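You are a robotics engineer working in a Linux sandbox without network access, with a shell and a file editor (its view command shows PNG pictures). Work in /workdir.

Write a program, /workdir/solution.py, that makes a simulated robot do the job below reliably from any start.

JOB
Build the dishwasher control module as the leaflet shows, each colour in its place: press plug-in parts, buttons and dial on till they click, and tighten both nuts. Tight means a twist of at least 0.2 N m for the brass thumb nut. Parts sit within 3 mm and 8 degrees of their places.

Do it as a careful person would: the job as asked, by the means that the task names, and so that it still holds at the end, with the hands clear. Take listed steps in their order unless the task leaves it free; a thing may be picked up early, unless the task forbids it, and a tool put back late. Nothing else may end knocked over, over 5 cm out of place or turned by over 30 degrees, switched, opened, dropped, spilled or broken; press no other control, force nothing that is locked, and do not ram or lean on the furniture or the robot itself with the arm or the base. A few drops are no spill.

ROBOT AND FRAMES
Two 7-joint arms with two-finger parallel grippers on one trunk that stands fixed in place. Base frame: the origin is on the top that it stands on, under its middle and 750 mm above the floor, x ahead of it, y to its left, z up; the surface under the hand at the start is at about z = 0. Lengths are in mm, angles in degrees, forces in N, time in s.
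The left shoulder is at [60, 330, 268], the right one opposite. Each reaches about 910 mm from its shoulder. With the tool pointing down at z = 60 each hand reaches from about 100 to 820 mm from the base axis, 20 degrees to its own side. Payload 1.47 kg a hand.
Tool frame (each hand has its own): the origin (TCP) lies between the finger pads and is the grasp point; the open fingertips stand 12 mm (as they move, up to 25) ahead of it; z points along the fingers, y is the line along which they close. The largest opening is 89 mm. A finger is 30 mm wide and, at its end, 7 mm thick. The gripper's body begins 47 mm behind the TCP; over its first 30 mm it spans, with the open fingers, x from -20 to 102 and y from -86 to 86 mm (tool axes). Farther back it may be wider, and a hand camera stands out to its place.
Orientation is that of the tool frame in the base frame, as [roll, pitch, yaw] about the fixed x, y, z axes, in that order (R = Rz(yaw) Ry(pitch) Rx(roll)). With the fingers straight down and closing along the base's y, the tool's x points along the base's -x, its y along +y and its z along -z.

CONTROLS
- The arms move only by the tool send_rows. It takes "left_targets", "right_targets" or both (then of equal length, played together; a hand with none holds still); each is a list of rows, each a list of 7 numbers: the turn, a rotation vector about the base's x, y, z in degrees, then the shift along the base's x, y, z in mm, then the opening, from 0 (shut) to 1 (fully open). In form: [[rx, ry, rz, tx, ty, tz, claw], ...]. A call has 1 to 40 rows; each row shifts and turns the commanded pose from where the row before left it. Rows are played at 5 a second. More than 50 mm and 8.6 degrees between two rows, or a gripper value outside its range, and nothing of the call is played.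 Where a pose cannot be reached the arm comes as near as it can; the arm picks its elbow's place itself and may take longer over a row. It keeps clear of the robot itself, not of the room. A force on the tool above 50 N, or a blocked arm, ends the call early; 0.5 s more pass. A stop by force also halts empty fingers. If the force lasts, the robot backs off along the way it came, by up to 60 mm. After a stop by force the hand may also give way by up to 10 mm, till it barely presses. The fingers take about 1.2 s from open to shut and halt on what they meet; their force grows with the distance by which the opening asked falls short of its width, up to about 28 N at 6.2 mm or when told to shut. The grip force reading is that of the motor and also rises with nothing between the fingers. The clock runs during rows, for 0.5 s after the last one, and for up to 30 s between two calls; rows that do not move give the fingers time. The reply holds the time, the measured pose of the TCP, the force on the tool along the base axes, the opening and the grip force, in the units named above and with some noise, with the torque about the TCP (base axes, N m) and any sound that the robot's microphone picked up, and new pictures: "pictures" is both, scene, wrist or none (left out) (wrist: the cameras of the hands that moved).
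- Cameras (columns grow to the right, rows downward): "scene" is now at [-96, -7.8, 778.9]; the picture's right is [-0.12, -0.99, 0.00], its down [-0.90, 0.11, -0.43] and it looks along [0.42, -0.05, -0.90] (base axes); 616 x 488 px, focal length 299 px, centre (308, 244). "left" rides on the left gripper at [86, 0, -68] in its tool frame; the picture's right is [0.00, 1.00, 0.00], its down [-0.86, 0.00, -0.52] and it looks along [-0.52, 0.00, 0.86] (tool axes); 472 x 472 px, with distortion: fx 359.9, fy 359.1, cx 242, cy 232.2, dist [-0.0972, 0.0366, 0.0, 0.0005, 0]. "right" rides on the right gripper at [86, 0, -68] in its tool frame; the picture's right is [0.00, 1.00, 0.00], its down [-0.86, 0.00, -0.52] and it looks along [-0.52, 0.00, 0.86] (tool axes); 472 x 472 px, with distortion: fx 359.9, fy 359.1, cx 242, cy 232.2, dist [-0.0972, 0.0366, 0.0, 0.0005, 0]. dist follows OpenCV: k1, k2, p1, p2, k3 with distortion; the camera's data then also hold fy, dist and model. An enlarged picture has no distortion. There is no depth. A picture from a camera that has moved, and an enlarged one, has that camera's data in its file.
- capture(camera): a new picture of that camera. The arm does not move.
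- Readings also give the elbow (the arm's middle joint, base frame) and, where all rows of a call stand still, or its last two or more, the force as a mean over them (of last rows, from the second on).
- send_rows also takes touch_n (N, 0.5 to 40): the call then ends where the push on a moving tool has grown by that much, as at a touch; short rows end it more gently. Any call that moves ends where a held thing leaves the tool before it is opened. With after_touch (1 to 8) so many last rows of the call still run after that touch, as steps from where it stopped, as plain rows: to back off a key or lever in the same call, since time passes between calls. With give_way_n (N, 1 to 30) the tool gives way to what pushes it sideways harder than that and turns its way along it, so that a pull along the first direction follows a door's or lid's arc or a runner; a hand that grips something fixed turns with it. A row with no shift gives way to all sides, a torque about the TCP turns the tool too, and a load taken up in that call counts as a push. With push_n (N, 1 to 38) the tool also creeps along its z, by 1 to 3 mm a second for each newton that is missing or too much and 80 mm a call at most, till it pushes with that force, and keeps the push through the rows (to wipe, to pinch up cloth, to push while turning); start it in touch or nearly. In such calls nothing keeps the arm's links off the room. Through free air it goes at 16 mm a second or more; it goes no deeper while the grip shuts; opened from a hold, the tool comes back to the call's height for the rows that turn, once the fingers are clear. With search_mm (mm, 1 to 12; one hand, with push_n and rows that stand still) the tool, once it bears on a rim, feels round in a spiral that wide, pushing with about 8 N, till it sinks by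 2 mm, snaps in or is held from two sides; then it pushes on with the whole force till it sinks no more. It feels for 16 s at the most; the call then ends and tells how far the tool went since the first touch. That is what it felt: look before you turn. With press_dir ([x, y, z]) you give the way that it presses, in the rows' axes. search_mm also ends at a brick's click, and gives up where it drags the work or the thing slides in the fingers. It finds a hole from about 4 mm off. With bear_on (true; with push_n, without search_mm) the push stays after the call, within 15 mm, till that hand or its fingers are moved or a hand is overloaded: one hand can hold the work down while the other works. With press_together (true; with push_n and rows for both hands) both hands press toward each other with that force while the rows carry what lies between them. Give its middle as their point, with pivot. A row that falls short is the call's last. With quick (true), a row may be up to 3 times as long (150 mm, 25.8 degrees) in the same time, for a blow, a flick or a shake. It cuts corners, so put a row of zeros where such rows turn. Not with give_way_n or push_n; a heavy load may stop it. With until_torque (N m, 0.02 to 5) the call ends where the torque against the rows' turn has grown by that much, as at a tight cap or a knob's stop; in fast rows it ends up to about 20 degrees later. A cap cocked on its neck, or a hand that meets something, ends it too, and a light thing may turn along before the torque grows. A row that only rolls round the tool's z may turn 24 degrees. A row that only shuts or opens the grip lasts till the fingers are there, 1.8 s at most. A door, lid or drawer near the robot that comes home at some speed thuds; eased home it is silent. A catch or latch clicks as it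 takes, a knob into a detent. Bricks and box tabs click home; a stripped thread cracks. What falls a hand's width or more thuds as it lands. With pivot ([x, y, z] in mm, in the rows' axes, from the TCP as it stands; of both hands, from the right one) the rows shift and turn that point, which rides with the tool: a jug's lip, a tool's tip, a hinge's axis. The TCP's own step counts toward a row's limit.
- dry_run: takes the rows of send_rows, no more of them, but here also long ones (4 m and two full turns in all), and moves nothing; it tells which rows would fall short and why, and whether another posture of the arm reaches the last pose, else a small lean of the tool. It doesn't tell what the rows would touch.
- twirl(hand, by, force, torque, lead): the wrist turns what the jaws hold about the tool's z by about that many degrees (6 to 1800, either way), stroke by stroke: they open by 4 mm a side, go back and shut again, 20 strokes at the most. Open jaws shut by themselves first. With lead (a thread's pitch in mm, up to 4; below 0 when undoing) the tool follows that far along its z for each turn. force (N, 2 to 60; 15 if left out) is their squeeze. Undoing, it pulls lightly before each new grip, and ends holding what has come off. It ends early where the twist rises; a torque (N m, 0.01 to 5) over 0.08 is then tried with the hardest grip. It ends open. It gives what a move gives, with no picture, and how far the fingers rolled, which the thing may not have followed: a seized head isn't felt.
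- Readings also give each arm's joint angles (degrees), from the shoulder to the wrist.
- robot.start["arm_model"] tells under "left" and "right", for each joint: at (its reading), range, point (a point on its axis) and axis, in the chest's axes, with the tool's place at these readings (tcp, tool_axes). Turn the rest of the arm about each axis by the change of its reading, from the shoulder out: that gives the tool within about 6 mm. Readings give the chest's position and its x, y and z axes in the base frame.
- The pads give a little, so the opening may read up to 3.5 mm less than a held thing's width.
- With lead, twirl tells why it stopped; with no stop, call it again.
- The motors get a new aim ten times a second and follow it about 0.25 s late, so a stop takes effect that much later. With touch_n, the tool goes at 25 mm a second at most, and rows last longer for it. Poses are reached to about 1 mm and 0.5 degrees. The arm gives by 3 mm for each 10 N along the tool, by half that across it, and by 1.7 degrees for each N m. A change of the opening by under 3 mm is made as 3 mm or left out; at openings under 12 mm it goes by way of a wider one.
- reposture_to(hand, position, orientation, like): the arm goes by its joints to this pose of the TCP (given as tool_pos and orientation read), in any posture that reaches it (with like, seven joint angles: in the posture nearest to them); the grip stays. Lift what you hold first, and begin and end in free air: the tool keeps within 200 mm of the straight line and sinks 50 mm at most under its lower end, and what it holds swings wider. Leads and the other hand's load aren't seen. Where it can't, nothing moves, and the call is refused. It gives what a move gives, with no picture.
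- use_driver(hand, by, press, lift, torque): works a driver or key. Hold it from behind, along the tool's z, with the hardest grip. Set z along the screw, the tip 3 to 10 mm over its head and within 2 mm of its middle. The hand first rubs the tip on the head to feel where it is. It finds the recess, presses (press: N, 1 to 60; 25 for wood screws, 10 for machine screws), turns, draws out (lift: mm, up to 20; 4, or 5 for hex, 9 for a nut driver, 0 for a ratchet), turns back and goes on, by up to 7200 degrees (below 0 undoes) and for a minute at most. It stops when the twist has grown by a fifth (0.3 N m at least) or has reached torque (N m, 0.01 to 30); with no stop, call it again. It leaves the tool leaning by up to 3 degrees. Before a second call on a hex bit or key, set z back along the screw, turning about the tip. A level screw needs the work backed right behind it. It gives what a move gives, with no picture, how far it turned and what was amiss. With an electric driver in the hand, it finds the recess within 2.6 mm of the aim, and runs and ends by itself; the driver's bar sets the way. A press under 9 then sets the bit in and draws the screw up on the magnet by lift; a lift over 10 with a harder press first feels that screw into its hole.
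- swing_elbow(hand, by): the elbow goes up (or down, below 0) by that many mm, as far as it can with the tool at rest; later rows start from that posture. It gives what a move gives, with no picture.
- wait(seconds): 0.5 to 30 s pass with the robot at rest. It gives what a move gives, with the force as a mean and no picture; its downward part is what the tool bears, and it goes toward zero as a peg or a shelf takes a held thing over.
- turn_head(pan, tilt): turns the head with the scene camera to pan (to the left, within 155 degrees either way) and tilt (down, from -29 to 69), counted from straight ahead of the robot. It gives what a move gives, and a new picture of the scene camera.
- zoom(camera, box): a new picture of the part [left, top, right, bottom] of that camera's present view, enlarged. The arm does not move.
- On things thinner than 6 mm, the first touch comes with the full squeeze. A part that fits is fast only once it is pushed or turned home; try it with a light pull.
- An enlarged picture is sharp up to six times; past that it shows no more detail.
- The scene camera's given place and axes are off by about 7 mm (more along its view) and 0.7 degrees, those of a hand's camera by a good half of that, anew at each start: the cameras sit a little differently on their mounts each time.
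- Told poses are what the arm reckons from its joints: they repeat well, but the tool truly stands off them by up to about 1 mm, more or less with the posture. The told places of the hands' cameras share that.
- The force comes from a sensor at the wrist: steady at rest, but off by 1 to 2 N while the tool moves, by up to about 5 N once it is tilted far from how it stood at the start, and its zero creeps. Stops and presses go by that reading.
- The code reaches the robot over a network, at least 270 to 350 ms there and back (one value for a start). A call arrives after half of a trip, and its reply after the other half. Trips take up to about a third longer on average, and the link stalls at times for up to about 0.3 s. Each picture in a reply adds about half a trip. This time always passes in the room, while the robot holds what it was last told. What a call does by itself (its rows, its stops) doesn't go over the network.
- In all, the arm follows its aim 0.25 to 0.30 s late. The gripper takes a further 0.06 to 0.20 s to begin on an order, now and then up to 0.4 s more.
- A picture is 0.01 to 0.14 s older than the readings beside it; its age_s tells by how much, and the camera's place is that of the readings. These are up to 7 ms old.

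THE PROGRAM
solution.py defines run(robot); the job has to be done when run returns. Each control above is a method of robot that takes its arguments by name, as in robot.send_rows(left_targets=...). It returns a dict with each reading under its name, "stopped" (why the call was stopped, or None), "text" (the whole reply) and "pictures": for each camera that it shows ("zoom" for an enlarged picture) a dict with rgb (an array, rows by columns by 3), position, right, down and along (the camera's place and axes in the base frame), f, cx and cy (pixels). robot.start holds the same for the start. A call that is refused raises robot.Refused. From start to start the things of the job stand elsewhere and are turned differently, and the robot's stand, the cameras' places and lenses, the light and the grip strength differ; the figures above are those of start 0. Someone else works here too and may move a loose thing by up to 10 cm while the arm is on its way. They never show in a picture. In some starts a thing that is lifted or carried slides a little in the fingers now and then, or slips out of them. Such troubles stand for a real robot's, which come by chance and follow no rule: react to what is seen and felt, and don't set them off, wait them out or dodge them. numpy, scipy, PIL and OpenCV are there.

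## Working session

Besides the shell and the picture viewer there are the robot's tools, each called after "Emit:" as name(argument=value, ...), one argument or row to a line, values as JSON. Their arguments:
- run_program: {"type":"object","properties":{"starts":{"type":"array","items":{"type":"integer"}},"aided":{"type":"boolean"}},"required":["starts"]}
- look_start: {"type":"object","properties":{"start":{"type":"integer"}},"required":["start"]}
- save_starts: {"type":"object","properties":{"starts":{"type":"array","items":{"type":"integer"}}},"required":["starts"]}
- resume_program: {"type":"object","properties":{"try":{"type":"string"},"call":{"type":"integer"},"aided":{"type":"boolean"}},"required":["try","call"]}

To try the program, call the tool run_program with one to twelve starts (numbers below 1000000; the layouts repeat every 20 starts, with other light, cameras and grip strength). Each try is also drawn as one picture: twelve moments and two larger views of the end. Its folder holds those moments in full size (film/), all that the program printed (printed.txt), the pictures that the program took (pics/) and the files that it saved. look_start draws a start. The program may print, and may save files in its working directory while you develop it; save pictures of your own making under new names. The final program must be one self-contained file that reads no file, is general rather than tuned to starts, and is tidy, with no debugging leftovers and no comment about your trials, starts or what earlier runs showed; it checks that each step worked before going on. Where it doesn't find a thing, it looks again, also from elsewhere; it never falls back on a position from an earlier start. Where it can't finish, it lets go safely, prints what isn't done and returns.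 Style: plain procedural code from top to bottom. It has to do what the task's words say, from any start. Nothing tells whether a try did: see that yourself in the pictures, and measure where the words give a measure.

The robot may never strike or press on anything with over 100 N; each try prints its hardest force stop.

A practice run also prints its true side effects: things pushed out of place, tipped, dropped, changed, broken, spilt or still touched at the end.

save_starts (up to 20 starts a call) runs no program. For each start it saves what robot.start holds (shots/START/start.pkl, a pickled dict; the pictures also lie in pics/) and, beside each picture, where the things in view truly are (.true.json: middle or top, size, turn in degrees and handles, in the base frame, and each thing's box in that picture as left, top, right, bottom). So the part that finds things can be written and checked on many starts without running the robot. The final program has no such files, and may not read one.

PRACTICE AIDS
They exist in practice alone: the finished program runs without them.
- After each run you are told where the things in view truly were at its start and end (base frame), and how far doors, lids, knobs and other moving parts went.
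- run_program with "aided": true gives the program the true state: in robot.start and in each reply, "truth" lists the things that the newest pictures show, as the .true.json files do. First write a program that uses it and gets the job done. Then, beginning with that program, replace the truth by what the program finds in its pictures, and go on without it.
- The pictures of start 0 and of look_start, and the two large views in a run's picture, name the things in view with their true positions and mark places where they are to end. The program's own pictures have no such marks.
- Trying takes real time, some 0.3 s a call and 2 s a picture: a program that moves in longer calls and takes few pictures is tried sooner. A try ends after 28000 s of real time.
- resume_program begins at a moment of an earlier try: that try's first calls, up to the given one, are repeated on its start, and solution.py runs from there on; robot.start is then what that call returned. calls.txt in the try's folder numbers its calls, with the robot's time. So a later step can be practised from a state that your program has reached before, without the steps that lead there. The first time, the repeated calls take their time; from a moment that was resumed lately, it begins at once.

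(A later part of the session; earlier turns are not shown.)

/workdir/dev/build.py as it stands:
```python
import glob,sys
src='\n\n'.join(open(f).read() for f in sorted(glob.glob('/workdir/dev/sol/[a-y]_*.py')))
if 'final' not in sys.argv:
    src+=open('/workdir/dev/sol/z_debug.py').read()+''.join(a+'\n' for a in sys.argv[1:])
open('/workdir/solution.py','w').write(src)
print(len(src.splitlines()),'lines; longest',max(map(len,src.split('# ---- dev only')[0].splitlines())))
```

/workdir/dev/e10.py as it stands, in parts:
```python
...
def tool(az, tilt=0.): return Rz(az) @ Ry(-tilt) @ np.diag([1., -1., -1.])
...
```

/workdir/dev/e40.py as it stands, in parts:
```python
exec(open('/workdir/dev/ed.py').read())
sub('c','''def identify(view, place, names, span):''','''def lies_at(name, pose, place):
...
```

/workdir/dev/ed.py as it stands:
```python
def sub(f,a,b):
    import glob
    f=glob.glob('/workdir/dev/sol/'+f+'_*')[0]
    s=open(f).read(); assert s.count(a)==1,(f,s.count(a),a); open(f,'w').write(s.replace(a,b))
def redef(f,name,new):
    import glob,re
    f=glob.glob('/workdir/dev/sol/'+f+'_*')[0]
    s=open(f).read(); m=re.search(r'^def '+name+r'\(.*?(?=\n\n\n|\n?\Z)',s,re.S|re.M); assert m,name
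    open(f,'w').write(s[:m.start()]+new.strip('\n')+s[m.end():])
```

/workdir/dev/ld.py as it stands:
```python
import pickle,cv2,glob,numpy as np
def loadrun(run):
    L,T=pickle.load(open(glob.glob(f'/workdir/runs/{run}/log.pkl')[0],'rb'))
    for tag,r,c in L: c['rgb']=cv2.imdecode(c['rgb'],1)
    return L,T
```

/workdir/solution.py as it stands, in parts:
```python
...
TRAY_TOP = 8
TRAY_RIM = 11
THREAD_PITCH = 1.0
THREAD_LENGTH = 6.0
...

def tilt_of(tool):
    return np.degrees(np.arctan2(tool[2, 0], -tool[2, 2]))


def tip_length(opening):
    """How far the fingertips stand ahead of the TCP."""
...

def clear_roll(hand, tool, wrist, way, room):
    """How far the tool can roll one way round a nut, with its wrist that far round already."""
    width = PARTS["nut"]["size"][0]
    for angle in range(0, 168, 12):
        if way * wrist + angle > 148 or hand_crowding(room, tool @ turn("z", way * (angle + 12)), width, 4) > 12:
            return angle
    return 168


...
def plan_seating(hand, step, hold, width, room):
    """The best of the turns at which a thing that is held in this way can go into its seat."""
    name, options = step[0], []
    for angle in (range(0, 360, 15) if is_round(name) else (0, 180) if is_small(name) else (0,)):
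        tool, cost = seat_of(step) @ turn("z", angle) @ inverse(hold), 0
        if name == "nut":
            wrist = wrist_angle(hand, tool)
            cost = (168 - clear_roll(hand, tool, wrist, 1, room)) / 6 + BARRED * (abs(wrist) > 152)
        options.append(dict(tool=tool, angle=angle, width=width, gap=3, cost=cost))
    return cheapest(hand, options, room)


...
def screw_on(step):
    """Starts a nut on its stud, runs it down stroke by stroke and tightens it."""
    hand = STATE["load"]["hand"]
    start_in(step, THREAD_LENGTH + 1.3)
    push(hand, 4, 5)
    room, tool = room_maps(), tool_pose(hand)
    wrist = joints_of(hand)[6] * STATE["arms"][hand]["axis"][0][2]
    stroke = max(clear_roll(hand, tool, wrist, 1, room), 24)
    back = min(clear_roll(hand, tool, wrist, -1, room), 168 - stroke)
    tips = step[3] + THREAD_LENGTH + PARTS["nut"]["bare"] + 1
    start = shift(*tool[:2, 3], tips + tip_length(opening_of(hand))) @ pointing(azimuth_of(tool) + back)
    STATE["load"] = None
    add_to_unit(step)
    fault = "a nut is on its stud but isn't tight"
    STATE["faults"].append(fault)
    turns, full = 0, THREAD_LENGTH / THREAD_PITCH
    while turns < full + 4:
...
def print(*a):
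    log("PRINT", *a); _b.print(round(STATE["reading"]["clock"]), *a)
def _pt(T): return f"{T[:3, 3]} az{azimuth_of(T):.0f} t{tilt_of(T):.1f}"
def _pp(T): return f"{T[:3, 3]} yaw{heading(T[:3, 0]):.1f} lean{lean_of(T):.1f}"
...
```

```bash
cd /workdir; sed -i "s/src='\\\\n\\\\n'.join(open(f).read() for/src='\\\\n\\\\n'.join(open(f).read().strip()+'\\\\n' for/" dev/build.py; cat dev/build.py | head -3; python3 dev/build.py final; python3 - <<'E'
import ast,re,collections
src=open('/workdir/solution.py').read(); t=ast.parse(src)
names=collections.Counter(re.findall(r'[A-Za-z_]\w*',src))
for n in t.body:
    ids=[n.name] if isinstance(n,(ast.FunctionDef,ast.ClassDef)) else [x.id for tg in getattr(n,'targets',[]) for x in ast.walk(tg) if isinstance(x,ast.Name)]
    if isinstance(n,(ast.Import,ast.ImportFrom)): ids=[a.asname or a.name for a in n.names]
    for i in ids:
        if names[i]<2: print('unused',i)
for f in ast.walk(t):
    if isinstance(f,ast.FunctionDef):
        st={x.id for x in ast.walk(f) if isinstance(x,ast.Name) and isinstance(x.ctx,ast.Store)}|{a.arg for a in f.args.args}
        ld={x.id for x in ast.walk(f) if isinstance(x,ast.Name) and isinstance(x.ctx,ast.Load)}
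        if st-ld-{'_'}: print(f.name,st-ld-{'_'})
print(re.findall(r'\n{4,}',src), [l for l in src.splitlines() if l!=l.rstrip()][:3])
print(collections.Counter(re.findall(r'STATE\["(\w+)"\]',src)))
E
grep -n "print(\|open(\|pickle\|truth" solution.py; grep -n "^ *#" solution.py | grep -v -- "-----"
```

```text
import glob,sys
src='\n\n'.join(open(f).read().strip()+'\n' for f in sorted(glob.glob('/workdir/dev/sol/[a-y]_*.py')))
if 'final' not in sys.argv:
2088 lines; longest 119
unused TRAY_RIM
unused tilt_of
clear_roll {'hand'}
[] []
Counter({'unit': 32, 'things': 24, 'load': 21, 'failures': 11, 'out': 11, 'steps': 11, 'stale': 9, 'fallen': 8, 'clicked': 7, 'built': 5, 'reading': 5, 'trays': 5, 'clutter': 5, 'homes': 5, 'mount': 4, 'arms': 4, 'lens': 4, 'faults': 4, 'calibrated': 3, 'claw': 3, 'robot': 3, 'handicaps': 3, 'chest': 2, 'refusals': 2, 'surveys': 2})
2072:        print(f"Setback: {trouble}")
2088:    print("Not done: " + "; ".join(undone) if undone else "The module is built.")
16:# The kit
29:# Small parts about their middles. "marked" is the end (1 top, -1 bottom) that bears a mark or a
30:# hole, "bare" is how much of the lower end the fingers leave free.
46:# The leaflet's steps: a part's name, and where its foot is to stand in the housing's frame.
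55:# Colour ranges: hue (degrees), saturation, brightness (0 to 255).
72:# Large things about the middles of their undersides. Those that are carried have a "grip": where
73:# the fingertips go, with the heading of the camera beside them and the width between them.
103:# The robot, and what the program knows as it goes
119:# Geometry
278:# Pictures, and fitting shapes to them
536:# Making out the things on the bench
861:# Choosing poses that the arms reach and that have room
1052:# Moving and taking pictures
1250:# Taking stock
1463:# Picking up and setting down
1750:# Fitting
2007:# The job
```

```bash
cd /workdir; cat > dev/e41.py <<'E'
exec(open('/workdir/dev/ed.py').read())
sub('a','TRAY_RIM = 11\n','')
sub('a','''def tilt_of(tool):
    return np.degrees(np.arctan2(tool[2, 0], -tool[2, 2]))


''','')
sub('z','def _pt(T):','def tilt_of(tool): return np.degrees(np.arctan2(tool[2, 0], -tool[2, 2]))\ndef _pt(T):')
sub('g','def clear_roll(hand, tool,','def clear_roll(tool,')
sub('g','clear_roll(hand, tool, wrist, 1, room)','clear_roll(tool, wrist, 1, room)')
sub('h','clear_roll(hand, tool, wrist, 1, room)','clear_roll(tool, wrist, 1, room)')
sub('h','clear_roll(hand, tool, wrist, -1, room)','clear_roll(tool, wrist, -1, room)')
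E
python3 dev/e41.py; grep -n "clear_roll\|tilt_of" dev/sol/*.py dev/mock.py dev/off.py | cut -c1-170; python3 dev/build.py final; python3 -c "import ast;ast.parse(open('solution.py').read())"; python3 -c "import solution; print(len(solution.STEPS))"; rm -rf __pycache__
```

```text
dev/sol/g_handle.py:66:def clear_roll(tool, wrist, way, room):
dev/sol/g_handle.py:87:            cost = (168 - clear_roll(tool, wrist, 1, room)) / 6 + BARRED * (abs(wrist) > 152)
dev/sol/h_fit.py:231:    stroke = max(clear_roll(tool, wrist, 1, room), 24)
dev/sol/h_fit.py:232:    back = min(clear_roll(tool, wrist, -1, room), 168 - stroke)
dev/sol/z_debug.py:10:def tilt_of(tool): return np.degrees(np.arctan2(tool[2, 0], -tool[2, 2]))
dev/sol/z_debug.py:11:def _pt(T): return f"{T[:3, 3]} az{azimuth_of(T):.0f} t{tilt_of(T):.1f}"
dev/mock.py:30:    W[0]=g['width']; _take(g); print('  ',g['thing']['name'],g['hand'],g['aim'],f"c{g['cost']:.0f} gap{g['gap']}",g['tool'][:3,3],f"az{azimuth_of(g['tool']
dev/mock.py:33:    g=_psd(l); print('      down',f"c{g['cost']:.0f}",g['tool'][:3,3],f"az{azimuth_of(g['tool']):.0f} t{tilt_of(g['tool']):.0f}",g['joints']); return g
dev/mock.py:46:        w=joints_of(h)[6]*STATE["arms"][h]["axis"][0][2]; print('   nut',h,tool_pose(h)[:3,3],[clear_roll(h,tool_pose(h),w,k,room_maps()) for k in (1,-1)],
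dev/mock.py:80:            az=heading(STATE["unit"][:3, 3] - shoulder_of(h))+a; attempt(unit_close_ups,h,az); print('  calib',h,f"{wrap(az):.0f}->{wrap(azimuth_of(tool_po
2083 lines; longest 119
19
```

```bash
cd /workdir; sed -i 's/clear_roll(h,tool_pose/clear_roll(tool_pose/' dev/mock.py; grep -q "def tilt_of" dev/off.py || echo 'def tilt_of(tool): return np.degrees(np.arctan2(tool[2, 0], -tool[2, 2]))' >> dev/off.py; rm -rf dev/sol_027; cp -r dev/sol dev/sol_027; cp solution.py dev/final_027.py; python3 dev/build.py "CAP=3600"
```

```text
2224 lines; longest 119
```

Emit:
run_program(
  starts=[100,103,104,105,107,109,111,113,114,115,116,117],
)

```text
start 100: the program ran to its end; ended at 1467 s after 754 calls; force stops 0; side effects: none; picture: runs/027_start100/film.png
truly, at the start (base frame, mm): control housing middle [261.0, -117.0, 30.0], turned 144.0 degrees; green circuit board middle [251.0, 290.0, 30.0], turned -90.0 degrees; control fascia middle [276.0, -477.0, 29.0], turned -88.0 degrees; plug-in relay middle [421.0, 462.0, 8.0], turned 74.0 degrees; plug-in relay middle [349.0, 342.0, 19.0], turned -90.0 degrees; plug-in relay middle [349.0, 290.0, 19.0], turned -90.0 degrees; timer display middle [364.0, 474.0, 11.0], turned -47.0 degrees; board buzzer middle [397.0, 320.0, 17.0], turned -90.0 degrees; white coding plug middle [397.0, 182.0, 17.0], turned -90.0 degrees; blue coding plug middle [157.0, 270.0, 6.0], turned -89.0 degrees; yellow coding plug middle [399.0, 239.0, 14.0], turned 139.0 degrees; brass thumb nut middle [420.0, -376.0, 16.0], turned -88.0 degrees; brass thumb nut middle [377.0, -441.0, 16.0], turned -90.0 degrees; blue button cap middle [384.0, -600.0, 15.0], turned 21.0 degrees; white button cap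 middle [362.0, -305.0, 7.0], turned 177.0 degrees; red button cap middle [400.0, -528.0, 15.0], turned 141.0 degrees
truly, at the end (base frame, mm): control housing middle [260.0, -116.0, 30.0], turned 144.0 degrees; green circuit board middle [260.0, -116.0, 40.0], turned 144.0 degrees; control fascia middle [260.0, -115.0, 45.0], turned 144.0 degrees; timer display middle [251.0, -57.0, 33.0], turned 144.0 degrees; white coding plug middle [210.0, -131.0, 31.0], turned 144.0 degrees; yellow coding plug middle [168.0, -101.0, 31.0], turned -36.0 degrees; brass thumb nut middle [342.0, -188.0, 57.0], turned -68.0 degrees; brass thumb nut middle [167.0, -61.0, 57.0], turned -21.0 degrees; blue button cap middle [358.0, -134.0, 57.0], turned 76.0 degrees; white button cap middle [335.0, -118.0, 57.0], turned -99.0 degrees; red button cap middle [313.0, -102.0, 57.0], turned -150.0 degrees; green button cap middle [290.0, -85.0, 57.0], turned 70.0 degrees; cycle dial middle [210.0, -28.0, 60.0], turned 12.0 degrees; fascia parts board middle [322.0, -475.0, 6.0], turned -88.0 degrees
1466 The module is built.

start 103: the program ran to its end; ended at 1919 s after 961 calls; force stops 0; side effects: none; picture: runs/027_start103/film.png
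truly, at the start (base frame, mm): control housing middle [218.0, -85.0, 30.0], turned -93.0 degrees; green circuit board middle [251.0, 290.0, 30.0], turned -90.0 degrees; control fascia middle [259.0, -455.0, 29.0], turned -90.0 degrees; plug-in relay middle [314.0, 463.0, 8.0], turned 164.0 degrees; plug-in relay middle [349.0, 342.0, 19.0], turned -90.0 degrees; plug-in relay middle [477.0, 303.0, 8.0], turned -97.0 degrees; round board fuse middle [333.0, 252.0, 14.0], turned 28.0 degrees; round board fuse middle [371.0, 198.0, 14.0], turned 118.0 degrees; timer display middle [386.0, 381.0, 19.0], turned 83.0 degrees; board buzzer middle [397.0, 320.0, 17.0], turned -90.0 degrees; white coding plug middle [379.0, 173.0, 14.0], turned -178.0 degrees; yellow coding plug middle [346.0, 171.0, 14.0], turned -162.0 degrees; brass thumb nut middle [428.0, -231.0, 8.0], turned 119.0 degrees; brass thumb nut middle [404.0, -329.0, 16.0], turned -87.0 degrees; blue button cap middle [399.0, -480.0, 15.0], turned -176.0 degrees; white button cap middle [359.0, -415.0, 15.0], turned -39.0 degrees
truly, at the end (base frame, mm): control housing middle [218.0, -85.0, 30.0], turned -93.0 degrees; green circuit board middle [218.0, -85.0, 40.0], turned -93.0 degrees; control fascia middle [217.0, -84.0, 45.0], turned -93.0 degrees; plug-in relay middle [262.0, -49.0, 33.0], turned -93.0 degrees; plug-in relay middle [263.0, -15.0, 33.0], turned -93.0 degrees; plug-in relay middle [260.0, -83.0, 33.0], turned -93.0 degrees; round board fuse middle [222.0, -9.0, 31.0], turned -113.0 degrees; round board fuse middle [220.0, -39.0, 31.0], turned -115.0 degrees; timer display middle [174.0, -125.0, 33.0], turned -92.0 degrees; board buzzer middle [215.0, -133.0, 31.0], turned -168.0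 degrees; white coding plug middle [258.0, -119.0, 31.0], turned -93.0 degrees; blue coding plug middle [257.0, -145.0, 31.0], turned -92.0 degrees; yellow coding plug middle [256.0, -171.0, 31.0], turned -93.0 degrees; brass thumb nut middle [233.0, 22.0, 57.0], turned 151.0 degrees; brass thumb nut middle [222.0, -193.0, 57.0], turned -71.0 degrees; blue button cap middle [180.0, 7.0, 57.0], turned -90.0 degrees
863 Setback: the left hand didn't get where it was sent
1127 Setback: the fascia slipped out of the fingers
1919 The module is built.

start 104: the program ran to its end; ended at 1560 s after 807 calls; force stops 0; side effects: none; picture: runs/027_start104/film.png
truly, at the start (base frame, mm): control housing middle [170.0, 59.0, 30.0], turned 77.0 degrees; green circuit board middle [201.0, 440.0, 30.0], turned -90.0 degrees; control fascia middle [220.0, -324.0, 29.0], turned -92.0 degrees; plug-in relay middle [282.0, 624.0, 8.0], turned 126.0 degrees; plug-in relay middle [299.0, 492.0, 19.0], turned -90.0 degrees; plug-in relay middle [299.0, 440.0, 19.0], turned -90.0 degrees; round board fuse middle [299.0, 388.0, 17.0], turned -90.0 degrees; round board fuse middle [299.0, 336.0, 17.0], turned -90.0 degrees; timer display middle [315.0, 546.0, 19.0], turned -45.0 degrees; board buzzer middle [347.0, 470.0, 17.0], turned -90.0 degrees; white coding plug middle [367.0, 338.0, 14.0], turned 164.0 degrees; blue coding plug middle [429.0, 413.0, 6.0], turned -32.0 degrees; yellow coding plug middle [347.0, 376.0, 17.0], turned -90.0 degrees; spray bottle middle [550.0, -188.0, 135.0], turned 4.0 degrees; carrot top middle [517.0, -352.0, 12.0], turned -176.0 degrees; lemon peel middle [542.0, -389.0, 13.0], turned 64.0 degrees
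truly, at the end (base frame, mm): control housing middle [169.0, 60.0, 30.0], turned 77.0 degrees; green circuit board middle [169.0, 59.0, 40.0], turned 77.0 degrees; control fascia middle [169.0, 60.0, 45.0], turned 77.0 degrees; plug-in relay middle [119.0, 31.0, 33.0], turned 77.0 degrees; plug-in relay middle [112.0, -2.0, 33.0], turned -103.0 degrees; round board fuse middle [158.0, 14.0, 31.0], turned -179.0 degrees; round board fuse middle [152.0, -15.0, 31.0], turned -163.0 degrees; timer display middle [219.0, 91.0, 33.0], turned -102.0 degrees; white coding plug middle [135.0, 100.0, 31.0], turned -103.0 degrees; blue coding plug middle [140.0, 125.0, 31.0], turned -103.0 degrees; yellow coding plug middle [146.0, 150.0, 31.0], turned -102.0 degrees; brass thumb nut middle [183.0, 167.0, 57.0], turned -97.0 degrees; white button cap middle [196.0, -11.0, 57.0], turned -130.0 degrees; cycle dial middle [230.0, 140.0, 60.0], turned 0.0 degrees; relay parts board middle [255.0, 440.0, 6.0], turned -90.0 degrees
truly, parts that move: pizza box lid turns from 90 (shut) to 0 (open) degrees: 0 at the start, 0 to 0 on the way, 0 at the end; pizza box lid flap turns from 90 (shut) to 0 (open) degrees: 0 at the start, 0 to 0 on the way, 0 at the end; spray bottle trigger turns from 0 (shut) to 20 (open) degrees: -0 at the start, -0 to -0 on the way, -0 at the end
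335 Setback: the fingers didn't get hold of the relay
1559 The module is built.

start 105: the program ran to its end; ended at 2204 s after 1217 calls; force stops 0; side effects: none; picture: runs/027_start105/film.png
truly, at the start (base frame, mm): control housing middle [274.0, -156.0, 30.0], turned 171.0 degrees; green circuit board middle [236.0, 287.0, 30.0], turned -91.0 degrees; control fascia middle [259.0, -470.0, 29.0], turned -90.0 degrees; plug-in relay middle [350.0, 456.0, 8.0], turned 92.0 degrees; plug-in relay middle [328.0, 350.0, 16.0], turned 84.0 degrees; plug-in relay middle [354.0, 284.0, 16.0], turned 92.0 degrees; round board fuse middle [330.0, 216.0, 14.0], turned 106.0 degrees; round board fuse middle [333.0, 183.0, 17.0], turned -91.0 degrees; timer display middle [383.0, 382.0, 19.0], turned -91.0 degrees; board buzzer middle [400.0, 328.0, 17.0], turned 36.0 degrees; white coding plug middle [381.0, 178.0, 17.0], turned -91.0 degrees; blue coding plug middle [382.0, 266.0, 17.0], turned -91.0 degrees; yellow coding plug middle [378.0, 209.0, 14.0], turned -85.0 degrees; brass thumb nut middle [404.0, -350.0, 16.0], turned -25.0 degrees; brass thumb nut middle [405.0, -436.0, 16.0], turned -90.0 degrees; blue button cap middle [415.0, -520.0, 15.0], turned -64.0 degrees
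truly, at the end (base frame, mm): control housing middle [274.0, -156.0, 30.0], turned 172.0 degrees; green circuit board middle [274.0, -156.0, 40.0], turned 171.0 degrees; control fascia middle [275.0, -156.0, 45.0], turned 171.0 degrees; timer display middle [239.0, -109.0, 33.0], turned 171.0 degrees; brass thumb nut middle [380.0, -182.0, 57.0], turned 169.0 degrees; brass thumb nut middle [166.0, -150.0, 57.0], turned -44.0 degrees; blue button cap middle [370.0, -129.0, 57.0], turned 33.0 degrees; white button cap middle [342.0, -124.0, 57.0], turned 66.0 degrees; red button cap middle [314.0, -120.0, 57.0], turned -32.0 degrees; green button cap middle [287.0, -116.0, 57.0], turned 152.0 degrees; cycle dial middle [190.0, -101.0, 60.0], turned -136.0 degrees; fascia parts board middle [305.0, -470.0, 6.0], turned -90.0 degrees
1010 Setback: the yellow plug slipped out of the fingers
1707 Setback: the nut slipped out of the fingers
2204 The module is built.

start 107: the program ran to its end; ended at 1726 s after 888 calls; force stops 0; side effects: none; picture: runs/027_start107/film.png
truly, at the start (base frame, mm): control housing middle [219.0, -116.0, 30.0], turned 170.0 degrees; green circuit board middle [251.0, 290.0, 30.0], turned -90.0 degrees; control fascia middle [259.0, -455.0, 29.0], turned -90.0 degrees; plug-in relay middle [310.0, 462.0, 8.0], turned 138.0 degrees; plug-in relay middle [349.0, 342.0, 19.0], turned -90.0 degrees; plug-in relay middle [490.0, 280.0, 8.0], turned 76.0 degrees; round board fuse middle [341.0, 180.0, 14.0], turned -32.0 degrees; round board fuse middle [370.0, 195.0, 14.0], turned 23.0 degrees; timer display middle [403.0, 484.0, 11.0], turned -60.0 degrees; board buzzer middle [397.0, 320.0, 17.0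], turned -90.0 degrees; white coding plug middle [360.0, 223.0, 14.0], turned -12.0 degrees; blue coding plug middle [397.0, 270.0, 17.0], turned -90.0 degrees; yellow coding plug middle [397.0, 226.0, 17.0], turned -90.0 degrees; brass thumb nut middle [416.0, -305.0, 10.0], turned -148.0 degrees; white button cap middle [435.0, -256.0, 7.0], turned -58.0 degrees; control module leaflet middle [585.0, 9.0, 133.0], turned -86.0 degrees
truly, at the end (base frame, mm): control housing middle [219.0, -115.0, 30.0], turned 170.0 degrees; green circuit board middle [218.0, -115.0, 40.0], turned 170.0 degrees; control fascia middle [219.0, -115.0, 45.0], turned 170.0 degrees; plug-in relay middle [282.0, -169.0, 33.0], turned 170.0 degrees; plug-in relay middle [215.0, -157.0, 33.0], turned 169.0 degrees; round board fuse middle [293.0, -128.0, 31.0], turned -99.0 degrees; round board fuse middle [264.0, -123.0, 31.0], turned -48.0 degrees; timer display middle [184.0, -66.0, 33.0], turned 170.0 degrees; board buzzer middle [171.0, -106.0, 31.0], turned -161.0 degrees; white coding plug middle [180.0, -150.0, 31.0], turned 170.0 degrees; blue coding plug middle [154.0, -146.0, 31.0], turned 170.0 degrees; yellow coding plug middle [128.0, -141.0, 31.0], turned 169.0 degrees; brass thumb nut middle [324.0, -144.0, 57.0], turned -139.0 degrees; brass thumb nut middle [111.0, -106.0, 57.0], turned -163.0 degrees; blue button cap middle [314.0, -89.0, 57.0], turned -10.0 degrees; white button cap middle [287.0, -84.0, 57.0], turned -23.0 degrees
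truly, parts that move: pizza box left lid wing turns from 90 (shut) to 0 (open) degrees: 0 at the start, 0 to 0 on the way, 0 at the end; pizza box lid turns from 90 (shut) to 0 (open) degrees: 0 at the start, 0 to 0 on the way, 0 at the end
249 Setback: the fingers didn't get hold of the relay
1726 The module is built.

start 109: the program ran to its end; ended at 3028 s after 1479 calls; force stops 0; side effects: none; picture: runs/027_start109/film.png
truly, at the start (base frame, mm): control housing middle [182.0, -88.0, 30.0], turned -75.0 degrees; green circuit board middle [201.0, 340.0, 30.0], turned -90.0 degrees; control fascia middle [233.0, -412.0, 29.0], turned -87.0 degrees; plug-in relay middle [441.0, 312.0, 8.0], turned -167.0 degrees; timer display middle [370.0, 532.0, 11.0], turned 130.0 degrees; board buzzer middle [347.0, 370.0, 17.0], turned -90.0 degrees; white coding plug middle [328.0, 247.0, 14.0], turned -19.0 degrees; yellow coding plug middle [357.0, 261.0, 14.0], turned -67.0 degrees; brass thumb nut middle [375.0, -201.0, 8.0], turned 22.0 degrees; control module leaflet middle [536.0, -5.0, 133.0], turned -88.0 degrees; dish sponge middle [592.0, 322.0, 16.0]; spray bottle middle [536.0, -289.0, 135.0], turned 31.0 degrees; relay parts board middle [255.0, 340.0, 6.0], turned -90.0 degrees
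truly, at the end (base frame, mm): control housing middle [182.0, -87.0, 30.0], turned -75.0 degrees; green circuit board middle [182.0, -88.0, 40.0], turned -75.0 degrees; control fascia middle [182.0, -87.0, 45.0], turned -75.0 degrees; timer display middle [152.0, -140.0, 33.0], turned -75.0 degrees; brass thumb nut middle [163.0, 19.0, 57.0], turned -127.0 degrees; brass thumb nut middle [220.0, -189.0, 57.0], turned 115.0 degrees; blue button cap middle [117.0, -13.0, 57.0], turned 19.0 degrees; white button cap middle [125.0, -40.0, 57.0], turned 19.0 degrees; red button cap middle [132.0, -67.0, 57.0], turned 179.0 degrees; green button cap middle [139.0, -94.0, 57.0], turned 124.0 degrees; cycle dial middle [382.0, -505.0, 17.0], turned -87.0 degrees; fascia parts board middle [279.0, -410.0, 6.0], turned -87.0 degrees
truly, parts that move: spray bottle trigger turns from 0 (shut) to 20 (open) degrees: -0 at the start, -0 to -0 on the way, -0 at the end
420 Setback: the relay didn't find its seat
3028 Not done: the dial isn't fitted

start 111: the program ran to its end; ended at 1644 s after 846 calls; force stops 0; side effects: none; picture: runs/027_start111/film.png
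truly, at the start (base frame, mm): control housing middle [245.0, -110.0, 30.0], turned -5.0 degrees; green circuit board middle [251.0, 290.0, 30.0], turned -90.0 degrees; control fascia middle [274.0, -449.0, 29.0], turned -90.0 degrees; plug-in relay middle [416.0, 481.0, 8.0], turned -10.0 degrees; plug-in relay middle [341.0, 336.0, 16.0], turned -27.0 degrees; plug-in relay middle [404.0, 284.0, 16.0], turned -1.0 degrees; round board fuse middle [349.0, 215.0, 14.0], turned 96.0 degrees; round board fuse middle [349.0, 186.0, 17.0], turned -90.0 degrees; timer display middle [397.0, 386.0, 19.0], turned -90.0 degrees; board buzzer middle [397.0, 320.0, 17.0], turned -90.0 degrees; white coding plug middle [397.0, 182.0, 17.0], turned -90.0 degrees; blue coding plug middle [492.0, 261.0, 6.0], turned 23.0 degrees; yellow coding plug middle [414.0, 227.0, 14.0], turned -157.0 degrees; brass thumb nut middle [372.0, -270.0, 8.0], turned -76.0 degrees; green button cap middle [425.0, -328.0, 15.0], turned 59.0 degrees; cycle dial middle [418.0, -549.0, 17.0], turned -90.0 degrees
truly, at the end (base frame, mm): control housing middle [245.0, -111.0, 30.0], turned -5.0 degrees; green circuit board middle [244.0, -111.0, 40.0], turned -5.0 degrees; control fascia middle [244.0, -110.0, 45.0], turned -6.0 degrees; timer display middle [282.0, -157.0, 33.0], turned 175.0 degrees; brass thumb nut middle [353.0, -110.0, 57.0], turned 92.0 degrees; brass thumb nut middle [138.0, -91.0, 57.0], turned -77.0 degrees; white button cap middle [178.0, -147.0, 57.0], turned 68.0 degrees; green button cap middle [234.0, -152.0, 57.0], turned 98.0 degrees; cycle dial middle [331.0, -161.0, 60.0], turned -21.0 degrees; fascia parts board middle [320.0, -449.0, 6.0], turned -90.0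 degrees
1644 The module is built.

start 113: the program ran to its end; ended at 1892 s after 945 calls; force stops 0; side effects: none; picture: runs/027_start113/film.png
truly, at the start (base frame, mm): control housing middle [211.0, -96.0, 30.0], turned 81.0 degrees; green circuit board middle [251.0, 290.0, 30.0], turned -90.0 degrees; control fascia middle [285.0, -461.0, 29.0], turned -88.0 degrees; plug-in relay middle [361.0, 476.0, 8.0], turned 36.0 degrees; plug-in relay middle [349.0, 342.0, 19.0], turned -90.0 degrees; plug-in relay middle [511.0, 318.0, 8.0], turned -95.0 degrees; round board fuse middle [349.0, 238.0, 17.0], turned -90.0 degrees; round board fuse middle [390.0, 186.0, 14.0], turned 116.0 degrees; timer display middle [397.0, 386.0, 19.0], turned -90.0 degrees; board buzzer middle [397.0, 320.0, 17.0], turned -90.0 degrees; white coding plug middle [418.0, 180.0, 14.0], turned -172.0 degrees; blue coding plug middle [513.0, 263.0, 6.0], turned -26.0 degrees; yellow coding plug middle [397.0, 226.0, 17.0], turned -90.0 degrees; brass thumb nut middle [428.0, -237.0, 8.0], turned -157.0 degrees; brass thumb nut middle [423.0, -283.0, 8.0], turned -1.0 degrees; blue button cap middle [387.0, -575.0, 15.0], turned -97.0 degrees
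truly, at the end (base frame, mm): control housing middle [223.0, -91.0, 30.0], turned 79.0 degrees; green circuit board middle [223.0, -91.0, 40.0], turned 79.0 degrees; control fascia middle [224.0, -91.0, 45.0], turned 79.0 degrees; timer display middle [273.0, -58.0, 33.0], turned -101.0 degrees; brass thumb nut middle [192.0, -196.0, 57.0], turned 39.0 degrees; brass thumb nut middle [234.0, 17.0, 57.0], turned 46.0 degrees; blue button cap middle [248.0, -187.0, 57.0], turned -33.0 degrees; white button cap middle [253.0, -160.0, 57.0], turned -50.0 degrees; red button cap middle [258.0, -132.0, 57.0], turned -25.0 degrees; green button cap middle [264.0, -105.0, 57.0], turned 135.0 degrees; cycle dial middle [282.0, -9.0, 60.0], turned 6.0 degrees; fascia parts board middle [331.0, -460.0, 6.0], turned -88.0 degrees
299 Setback: the fingers didn't get hold of the relay
488 Setback: the relay didn't find its seat
1892 The module is built.

start 114: the program ran to its end; ended at 1697 s after 868 calls; force stops 0; side effects: none; picture: runs/027_start114/film.png
truly, at the start (base frame, mm): control housing middle [177.0, 38.0, 30.0], turned 99.0 degrees; green circuit board middle [201.0, 440.0, 30.0], turned -90.0 degrees; control fascia middle [225.0, -305.0, 29.0], turned -86.0 degrees; plug-in relay middle [336.0, 615.0, 8.0], turned -135.0 degrees; plug-in relay middle [299.0, 492.0, 19.0], turned -90.0 degrees; plug-in relay middle [316.0, 425.0, 16.0], turned 75.0 degrees; round board fuse middle [301.0, 374.0, 14.0], turned -50.0 degrees; round board fuse middle [354.0, 403.0, 14.0], turned 180.0 degrees; timer display middle [347.0, 536.0, 19.0], turned -90.0 degrees; board buzzer middle [347.0, 470.0, 17.0], turned -90.0 degrees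; white coding plug middle [314.0, 340.0, 14.0], turned -6.0 degrees; blue coding plug middle [484.0, 413.0, 6.0], turned -114.0 degrees; yellow coding plug middle [347.0, 376.0, 17.0], turned -90.0 degrees; brass thumb nut middle [322.0, -114.0, 8.0], turned -88.0 degrees; green button cap middle [363.0, -175.0, 15.0], turned 180.0 degrees; control module leaflet middle [551.0, 87.0, 133.0], turned -91.0 degrees
truly, at the end (base frame, mm): control housing middle [177.0, 39.0, 30.0], turned 99.0 degrees; green circuit board middle [176.0, 38.0, 40.0], turned 99.0 degrees; control fascia middle [177.0, 40.0, 45.0], turned 99.0 degrees; round board fuse middle [188.0, -37.0, 31.0], turned -131.0 degrees; round board fuse middle [184.0, -7.0, 31.0], turned -155.0 degrees; brass thumb nut middle [150.0, 144.0, 57.0], turned -22.0 degrees; brass thumb nut middle [184.0, -69.0, 57.0], turned 177.0 degrees; blue button cap middle [232.0, -44.0, 57.0], turned -17.0 degrees; white button cap middle [228.0, -16.0, 57.0], turned -134.0 degrees; red button cap middle [223.0, 11.0, 57.0], turned -67.0 degrees; green button cap middle [219.0, 39.0, 57.0], turned -141.0 degrees; cycle dial middle [203.0, 136.0, 60.0], turned -67.0 degrees; relay parts board middle [255.0, 440.0, 6.0], turned -90.0 degrees
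truly, parts that move: pizza box lid flap turns from 90 (shut) to 0 (open) degrees: 0 at the start, 0 to 0 on the way, 0 at the end; spray bottle trigger turns from 0 (shut) to 20 (open) degrees: -0 at the start, -0 to -0 on the way, -0 at the end
360 Setback: the fingers didn't get hold of the relay
1050 Setback: the left hand didn't get where it was sent
1697 The module is built.

start 115: the program ran to its end; ended at 2121 s after 1158 calls; force stops 0; side effects: none; picture: runs/027_start115/film.png
truly, at the start (base frame, mm): control housing middle [200.0, -141.0, 30.0], turned -170.0 degrees; green circuit board middle [201.0, 240.0, 30.0], turned -90.0 degrees; control fascia middle [209.0, -505.0, 29.0], turned -90.0 degrees; plug-in relay middle [319.0, 428.0, 8.0], turned -160.0 degrees; plug-in relay middle [300.0, 303.0, 16.0], turned 56.0 degrees; plug-in relay middle [299.0, 240.0, 19.0], turned -90.0 degrees; round board fuse middle [299.0, 188.0, 17.0], turned -90.0 degrees; round board fuse middle [335.0, 202.0, 14.0], turned 178.0 degrees; timer display middle [347.0, 336.0, 19.0], turned -90.0 degrees; board buzzer middle [347.0, 270.0, 17.0], turned -90.0 degrees; white coding plug middle [319.0, 163.0, 14.0], turned -173.0 degrees; blue coding plug middle [421.0, 257.0, 6.0], turned 83.0 degrees; yellow coding plug middle [347.0, 176.0, 17.0], turned -90.0 degrees; brass thumb nut middle [353.0, -286.0, 8.0], turned 36.0 degrees; brass thumb nut middle [363.0, -431.0, 16.0], turned -178.0 degrees; blue button cap middle [411.0, -540.0, 9.0], turned 82.0 degrees
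truly, at the end (base frame, mm): control housing middle [215.0, -111.0, 30.0], turned 179.0 degrees; green circuit board middle [215.0, -111.0, 40.0], turned 178.0 degrees; control fascia middle [216.0, -111.0, 45.0], turned 179.0 degrees; timer display middle [175.0, -68.0, 33.0], turned 178.0 degrees; brass thumb nut middle [107.0, -119.0, 57.0], turned -1.0 degrees; brass thumb nut middle [323.0, -124.0, 57.0], turned -133.0 degrees; blue button cap middle [307.0, -72.0, 57.0], turned 177.0 degrees; white button cap middle [279.0, -71.0, 57.0], turned 13.0 degrees; red button cap middle [251.0, -70.0, 57.0], turned 19.0 degrees; green button cap middle [223.0, -69.0, 57.0], turned 122.0 degrees; cycle dial middle [125.0, -67.0, 60.0], turned 45.0 degrees; fascia parts board middle [255.0, -505.0, 6.0], turned -90.0 degrees; spray bottle trigger middle [531.0, -411.0, 225.0], turned to -0.0 degrees (shut 0.0, open 20.0); celery stub middle [513.0, -575.0, 12.0], turned -18.0 degrees; carrot top middle [504.0, -533.0, 12.0], turned -138.0 degrees
truly, parts that move: spray bottle trigger turns from 0 (shut) to 20 (open) degrees: -0 at the start, -0 to -0 on the way, -0 at the end
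1850 Setback: the fingers didn't get hold of the blue cap
2121 The module is built.

start 116: the program ran to its end; ended at 1643 s after 865 calls; force stops 0; side effects: none; picture: runs/027_start116/film.png
truly, at the start (base frame, mm): control housing middle [222.0, -108.0, 30.0], turned -23.0 degrees; green circuit board middle [251.0, 290.0, 30.0], turned -90.0 degrees; control fascia middle [259.0, -455.0, 29.0], turned -90.0 degrees; plug-in relay middle [319.0, 466.0, 8.0], turned 84.0 degrees; plug-in relay middle [349.0, 342.0, 19.0], turned -90.0 degrees; plug-in relay middle [414.0, 266.0, 16.0], turned -96.0 degrees; round board fuse middle [349.0, 238.0, 17.0], turned -90.0 degrees; round board fuse middle [349.0, 186.0, 17.0], turned -90.0 degrees; timer display middle [365.0, 479.0, 11.0], turned -114.0 degrees; board buzzer middle [415.0, 321.0, 17.0], turned 4.0 degrees; white coding plug middle [415.0, 185.0, 14.0], turned 169.0 degrees; blue coding plug middle [487.0, 258.0, 6.0], turned -179.0 degrees; yellow coding plug middle [383.0, 219.0, 14.0], turned -128.0 degrees; brass thumb nut middle [404.0, -338.0, 16.0], turned -24.0 degrees; brass thumb nut middle [421.0, -257.0, 8.0], turned -65.0 degrees; cycle dial middle [403.0, -555.0, 17.0], turned -90.0 degrees
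truly, at the end (base frame, mm): control housing middle [222.0, -108.0, 30.0], turned -23.0 degrees; green circuit board middle [223.0, -108.0, 40.0], turned -23.0 degrees; control fascia middle [222.0, -108.0, 45.0], turned -23.0 degrees; timer display middle [245.0, -163.0, 33.0], turned 157.0 degrees; brass thumb nut middle [127.0, -56.0, 57.0], turned 130.0 degrees; brass thumb nut middle [325.0, -142.0, 57.0], turned 36.0 degrees; cycle dial middle [291.0, -183.0, 60.0], turned -23.0 degrees; fascia parts board middle [305.0, -455.0, 6.0], turned -90.0 degrees
1643 The module is built.

start 117: the program ran to its end; ended at 1490 s after 743 calls; force stops 0; side effects: none; picture: runs/027_start117/film.png
truly, at the start (base frame, mm): control housing middle [244.0, -103.0, 30.0], turned -38.0 degrees; green circuit board middle [251.0, 290.0, 30.0], turned -90.0 degrees; control fascia middle [263.0, -451.0, 29.0], turned -92.0 degrees; plug-in relay middle [356.0, 469.0, 8.0], turned -49.0 degrees; plug-in relay middle [349.0, 342.0, 19.0], turned -90.0 degrees; plug-in relay middle [349.0, 290.0, 19.0], turned -90.0 degrees; round board fuse middle [349.0, 238.0, 17.0], turned -90.0 degrees; round board fuse middle [349.0, 186.0, 17.0], turned -90.0 degrees; timer display middle [417.0, 474.0, 11.0], turned -167.0 degrees; board buzzer middle [397.0, 320.0, 17.0], turned -90.0 degrees; white coding plug middle [397.0, 182.0, 17.0], turned -90.0 degrees; blue coding plug middle [488.0, 280.0, 6.0], turned -174.0 degrees; yellow coding plug middle [397.0, 226.0, 17.0], turned -90.0 degrees; brass thumb nut middle [374.0, -336.0, 16.0], turned 8.0 degrees; brass thumb nut middle [410.0, -421.0, 16.0], turned -92.0 degrees; blue button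 cap middle [443.0, -598.0, 7.0], turned -114.0 degrees
truly, at the end (base frame, mm): control housing middle [243.0, -103.0, 30.0], turned -38.0 degrees; green circuit board middle [242.0, -103.0, 40.0], turned -38.0 degrees; control fascia middle [243.0, -102.0, 45.0], turned -38.0 degrees; timer display middle [250.0, -162.0, 33.0], turned 142.0 degrees; brass thumb nut middle [335.0, -161.0, 57.0], turned 57.0 degrees; white button cap middle [168.0, -98.0, 57.0], turned -110.0 degrees; red button cap middle [190.0, -115.0, 57.0], turned -9.0 degrees; green button cap middle [212.0, -132.0, 57.0], turned -24.0 degrees; cycle dial middle [289.0, -192.0, 60.0], turned -125.0 degrees; fascia parts board middle [309.0, -453.0, 6.0], turned -92.0 degrees
1490 The module is built.
```

```bash
cd /workdir; grep -nE "ROUND|slide_unit|plan_grip|plan_setting" runs/027_start109/log.txt | awk '$2>1500 || $1 ~ /:1[5-9][0-9][0-9]\./' | cut -c1-170 | tail -60
```

```text
1000: 1504.7 == ROUND ('blue cap', -90, -42, 50.5)
1001: 1504.7     plan_grip blue cap cost 1.1 right fit gap5 [ 342.8 -484.1   36.4] az-45 t0.0 (0.7s)
1006: 1509.6     plan_grip blue cap cost 0.0 right fit gap5 [ 342.6 -484.9   36.2] az-45 t0.0 (0.7s)
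1031: 1547.5 == ROUND ('white cap', -62, -42, 50.5)
1032: 1547.5     plan_grip white cap cost 0.8 right fit gap5 [ 327.7 -372.1   36.4] az-30 t0.0 (0.7s)
1037: 1552.5     plan_grip white cap cost 0.0 right fit gap5 [ 327.8 -372.7   36.4] az-30 t0.0 (0.7s)
1061: 1587.3 == ROUND ('red cap', -34, -42, 50.5)
1062: 1587.3     plan_grip red cap cost 3.2 right fit gap5 [ 384.9 -437.3   38.3] az45 t0.0 (0.8s)
1067: 1592.5     plan_grip red cap cost 2.0 right fit gap5 [ 385.7 -437.2   38.2] az45 t0.0 (0.8s)
1091: 1626.6 == ROUND ('green cap', -6, -42, 50.5)
1092: 1626.6     plan_grip green cap cost 2.9 right fit gap5 [ 383.  -399.4   38.4] az30 t0.0 (0.8s)
1097: 1631.7     plan_grip green cap cost 2.0 right fit gap5 [ 383.6 -399.3   38.3] az30 t0.0 (0.8s)
1121: 1666.2 == ROUND ('dial', 92, -42, 50.5)
1135: 1686.0     slide_unit goal [195.3 -64.1   0. ] yaw-74.9 lean0.0 now [181.6 -88.3   0. ] yaw-74.8 lean0.0 (1.9s)
1136: 1686.0 == ROUND ('dial', 92, -42, 50.5)
1182: 1774.3     slide_unit goal [195.3 -64.1   0. ] yaw-74.9 lean0.0 now [181.3 -87.4   0. ] yaw-74.8 lean0.0 (2.4s)
1183: 1774.3 == ROUND ('dial', 92, -42, 50.5)
1231: 1872.6     slide_unit goal [195.3 -64.1   0. ] yaw-74.9 lean0.0 now [181.3 -87.9   0. ] yaw-74.8 lean0.0 (2.4s)
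1232: 1872.6 == ROUND ('dial', 92, -42, 50.5)
1279: 1962.7     slide_unit goal [195.3 -64.1   0. ] yaw-74.9 lean0.0 now [181.5 -88.3   0. ] yaw-74.8 lean0.0 (2.4s)
1280: 1962.7 == ROUND ('dial', 92, -42, 50.5)
1325: 2047.6     slide_unit goal [195.3 -64.1   0. ] yaw-74.9 lean0.0 now [181.9 -88.9   0. ] yaw-74.8 lean0.0 (2.2s)
1326: 2047.6 == ROUND ('dial', 92, -42, 50.5)
1374: 2139.3     slide_unit goal [195.3 -64.1   0. ] yaw-74.9 lean0.0 now [181.5 -88.6   0. ] yaw-74.8 lean0.0 (2.3s)
1375: 2139.3 == ROUND ('dial', 92, -42, 50.5)
1422: 2227.1     slide_unit goal [195.3 -64.1   0. ] yaw-74.9 lean0.0 now [181.  -87.2   0. ] yaw-74.8 lean0.0 (2.3s)
1423: 2227.1 == ROUND ('dial', 92, -42, 50.5)
1468: 2311.4     slide_unit goal [195.3 -64.1   0. ] yaw-74.9 lean0.0 now [181.1 -87.8   0. ] yaw-74.8 lean0.0 (2.3s)
1469: 2311.4 == ROUND ('dial', 92, -42, 50.5)
1517: 2404.9     slide_unit goal [195.3 -64.1   0. ] yaw-74.9 lean0.0 now [181.5 -88.5   0. ] yaw-74.8 lean0.0 (2.3s)
1518: 2404.9 == ROUND ('dial', 92, -42, 50.5)
1565: 2493.7     slide_unit goal [195.3 -64.1   0. ] yaw-74.9 lean0.0 now [181.6 -88.6   0. ] yaw-74.8 lean0.0 (2.2s)
1566: 2493.7 == ROUND ('dial', 92, -42, 50.5)
1611: 2577.3     slide_unit goal [195.3 -64.1   0. ] yaw-74.9 lean0.0 now [180.9 -88.6   0. ] yaw-74.8 lean0.0 (2.2s)
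1612: 2577.3 == ROUND ('dial', 92, -42, 50.5)
1660: 2672.6     slide_unit goal [195.3 -64.1   0. ] yaw-74.9 lean0.0 now [181.4 -88.2   0. ] yaw-74.9 lean0.0 (2.2s)
1661: 2672.6 == ROUND ('dial', 92, -42, 50.5)
1707: 2759.4     slide_unit goal [195.3 -64.1   0. ] yaw-74.9 lean0.0 now [181.9 -88.6   0. ] yaw-74.8 lean0.0 (2.0s)
1708: 2759.4 == ROUND ('dial', 92, -42, 50.5)
1753: 2845.0     slide_unit goal [195.3 -64.1   0. ] yaw-74.9 lean0.0 now [181.3 -87.8   0. ] yaw-74.8 lean0.0 (2.1s)
1754: 2845.0 == ROUND ('dial', 92, -42, 50.5)
1802: 2935.8     slide_unit goal [195.3 -64.1   0. ] yaw-74.9 lean0.0 now [181.4 -87.6   0. ] yaw-74.8 lean0.0 (2.0s)
1803: 2935.8 == ROUND ('dial', 92, -42, 50.5)
1850: 3023.2     slide_unit goal [195.3 -64.1   0. ] yaw-74.9 lean0.0 now [181.2 -87.    0. ] yaw-74.8 lean0.0 (2.1s)
```

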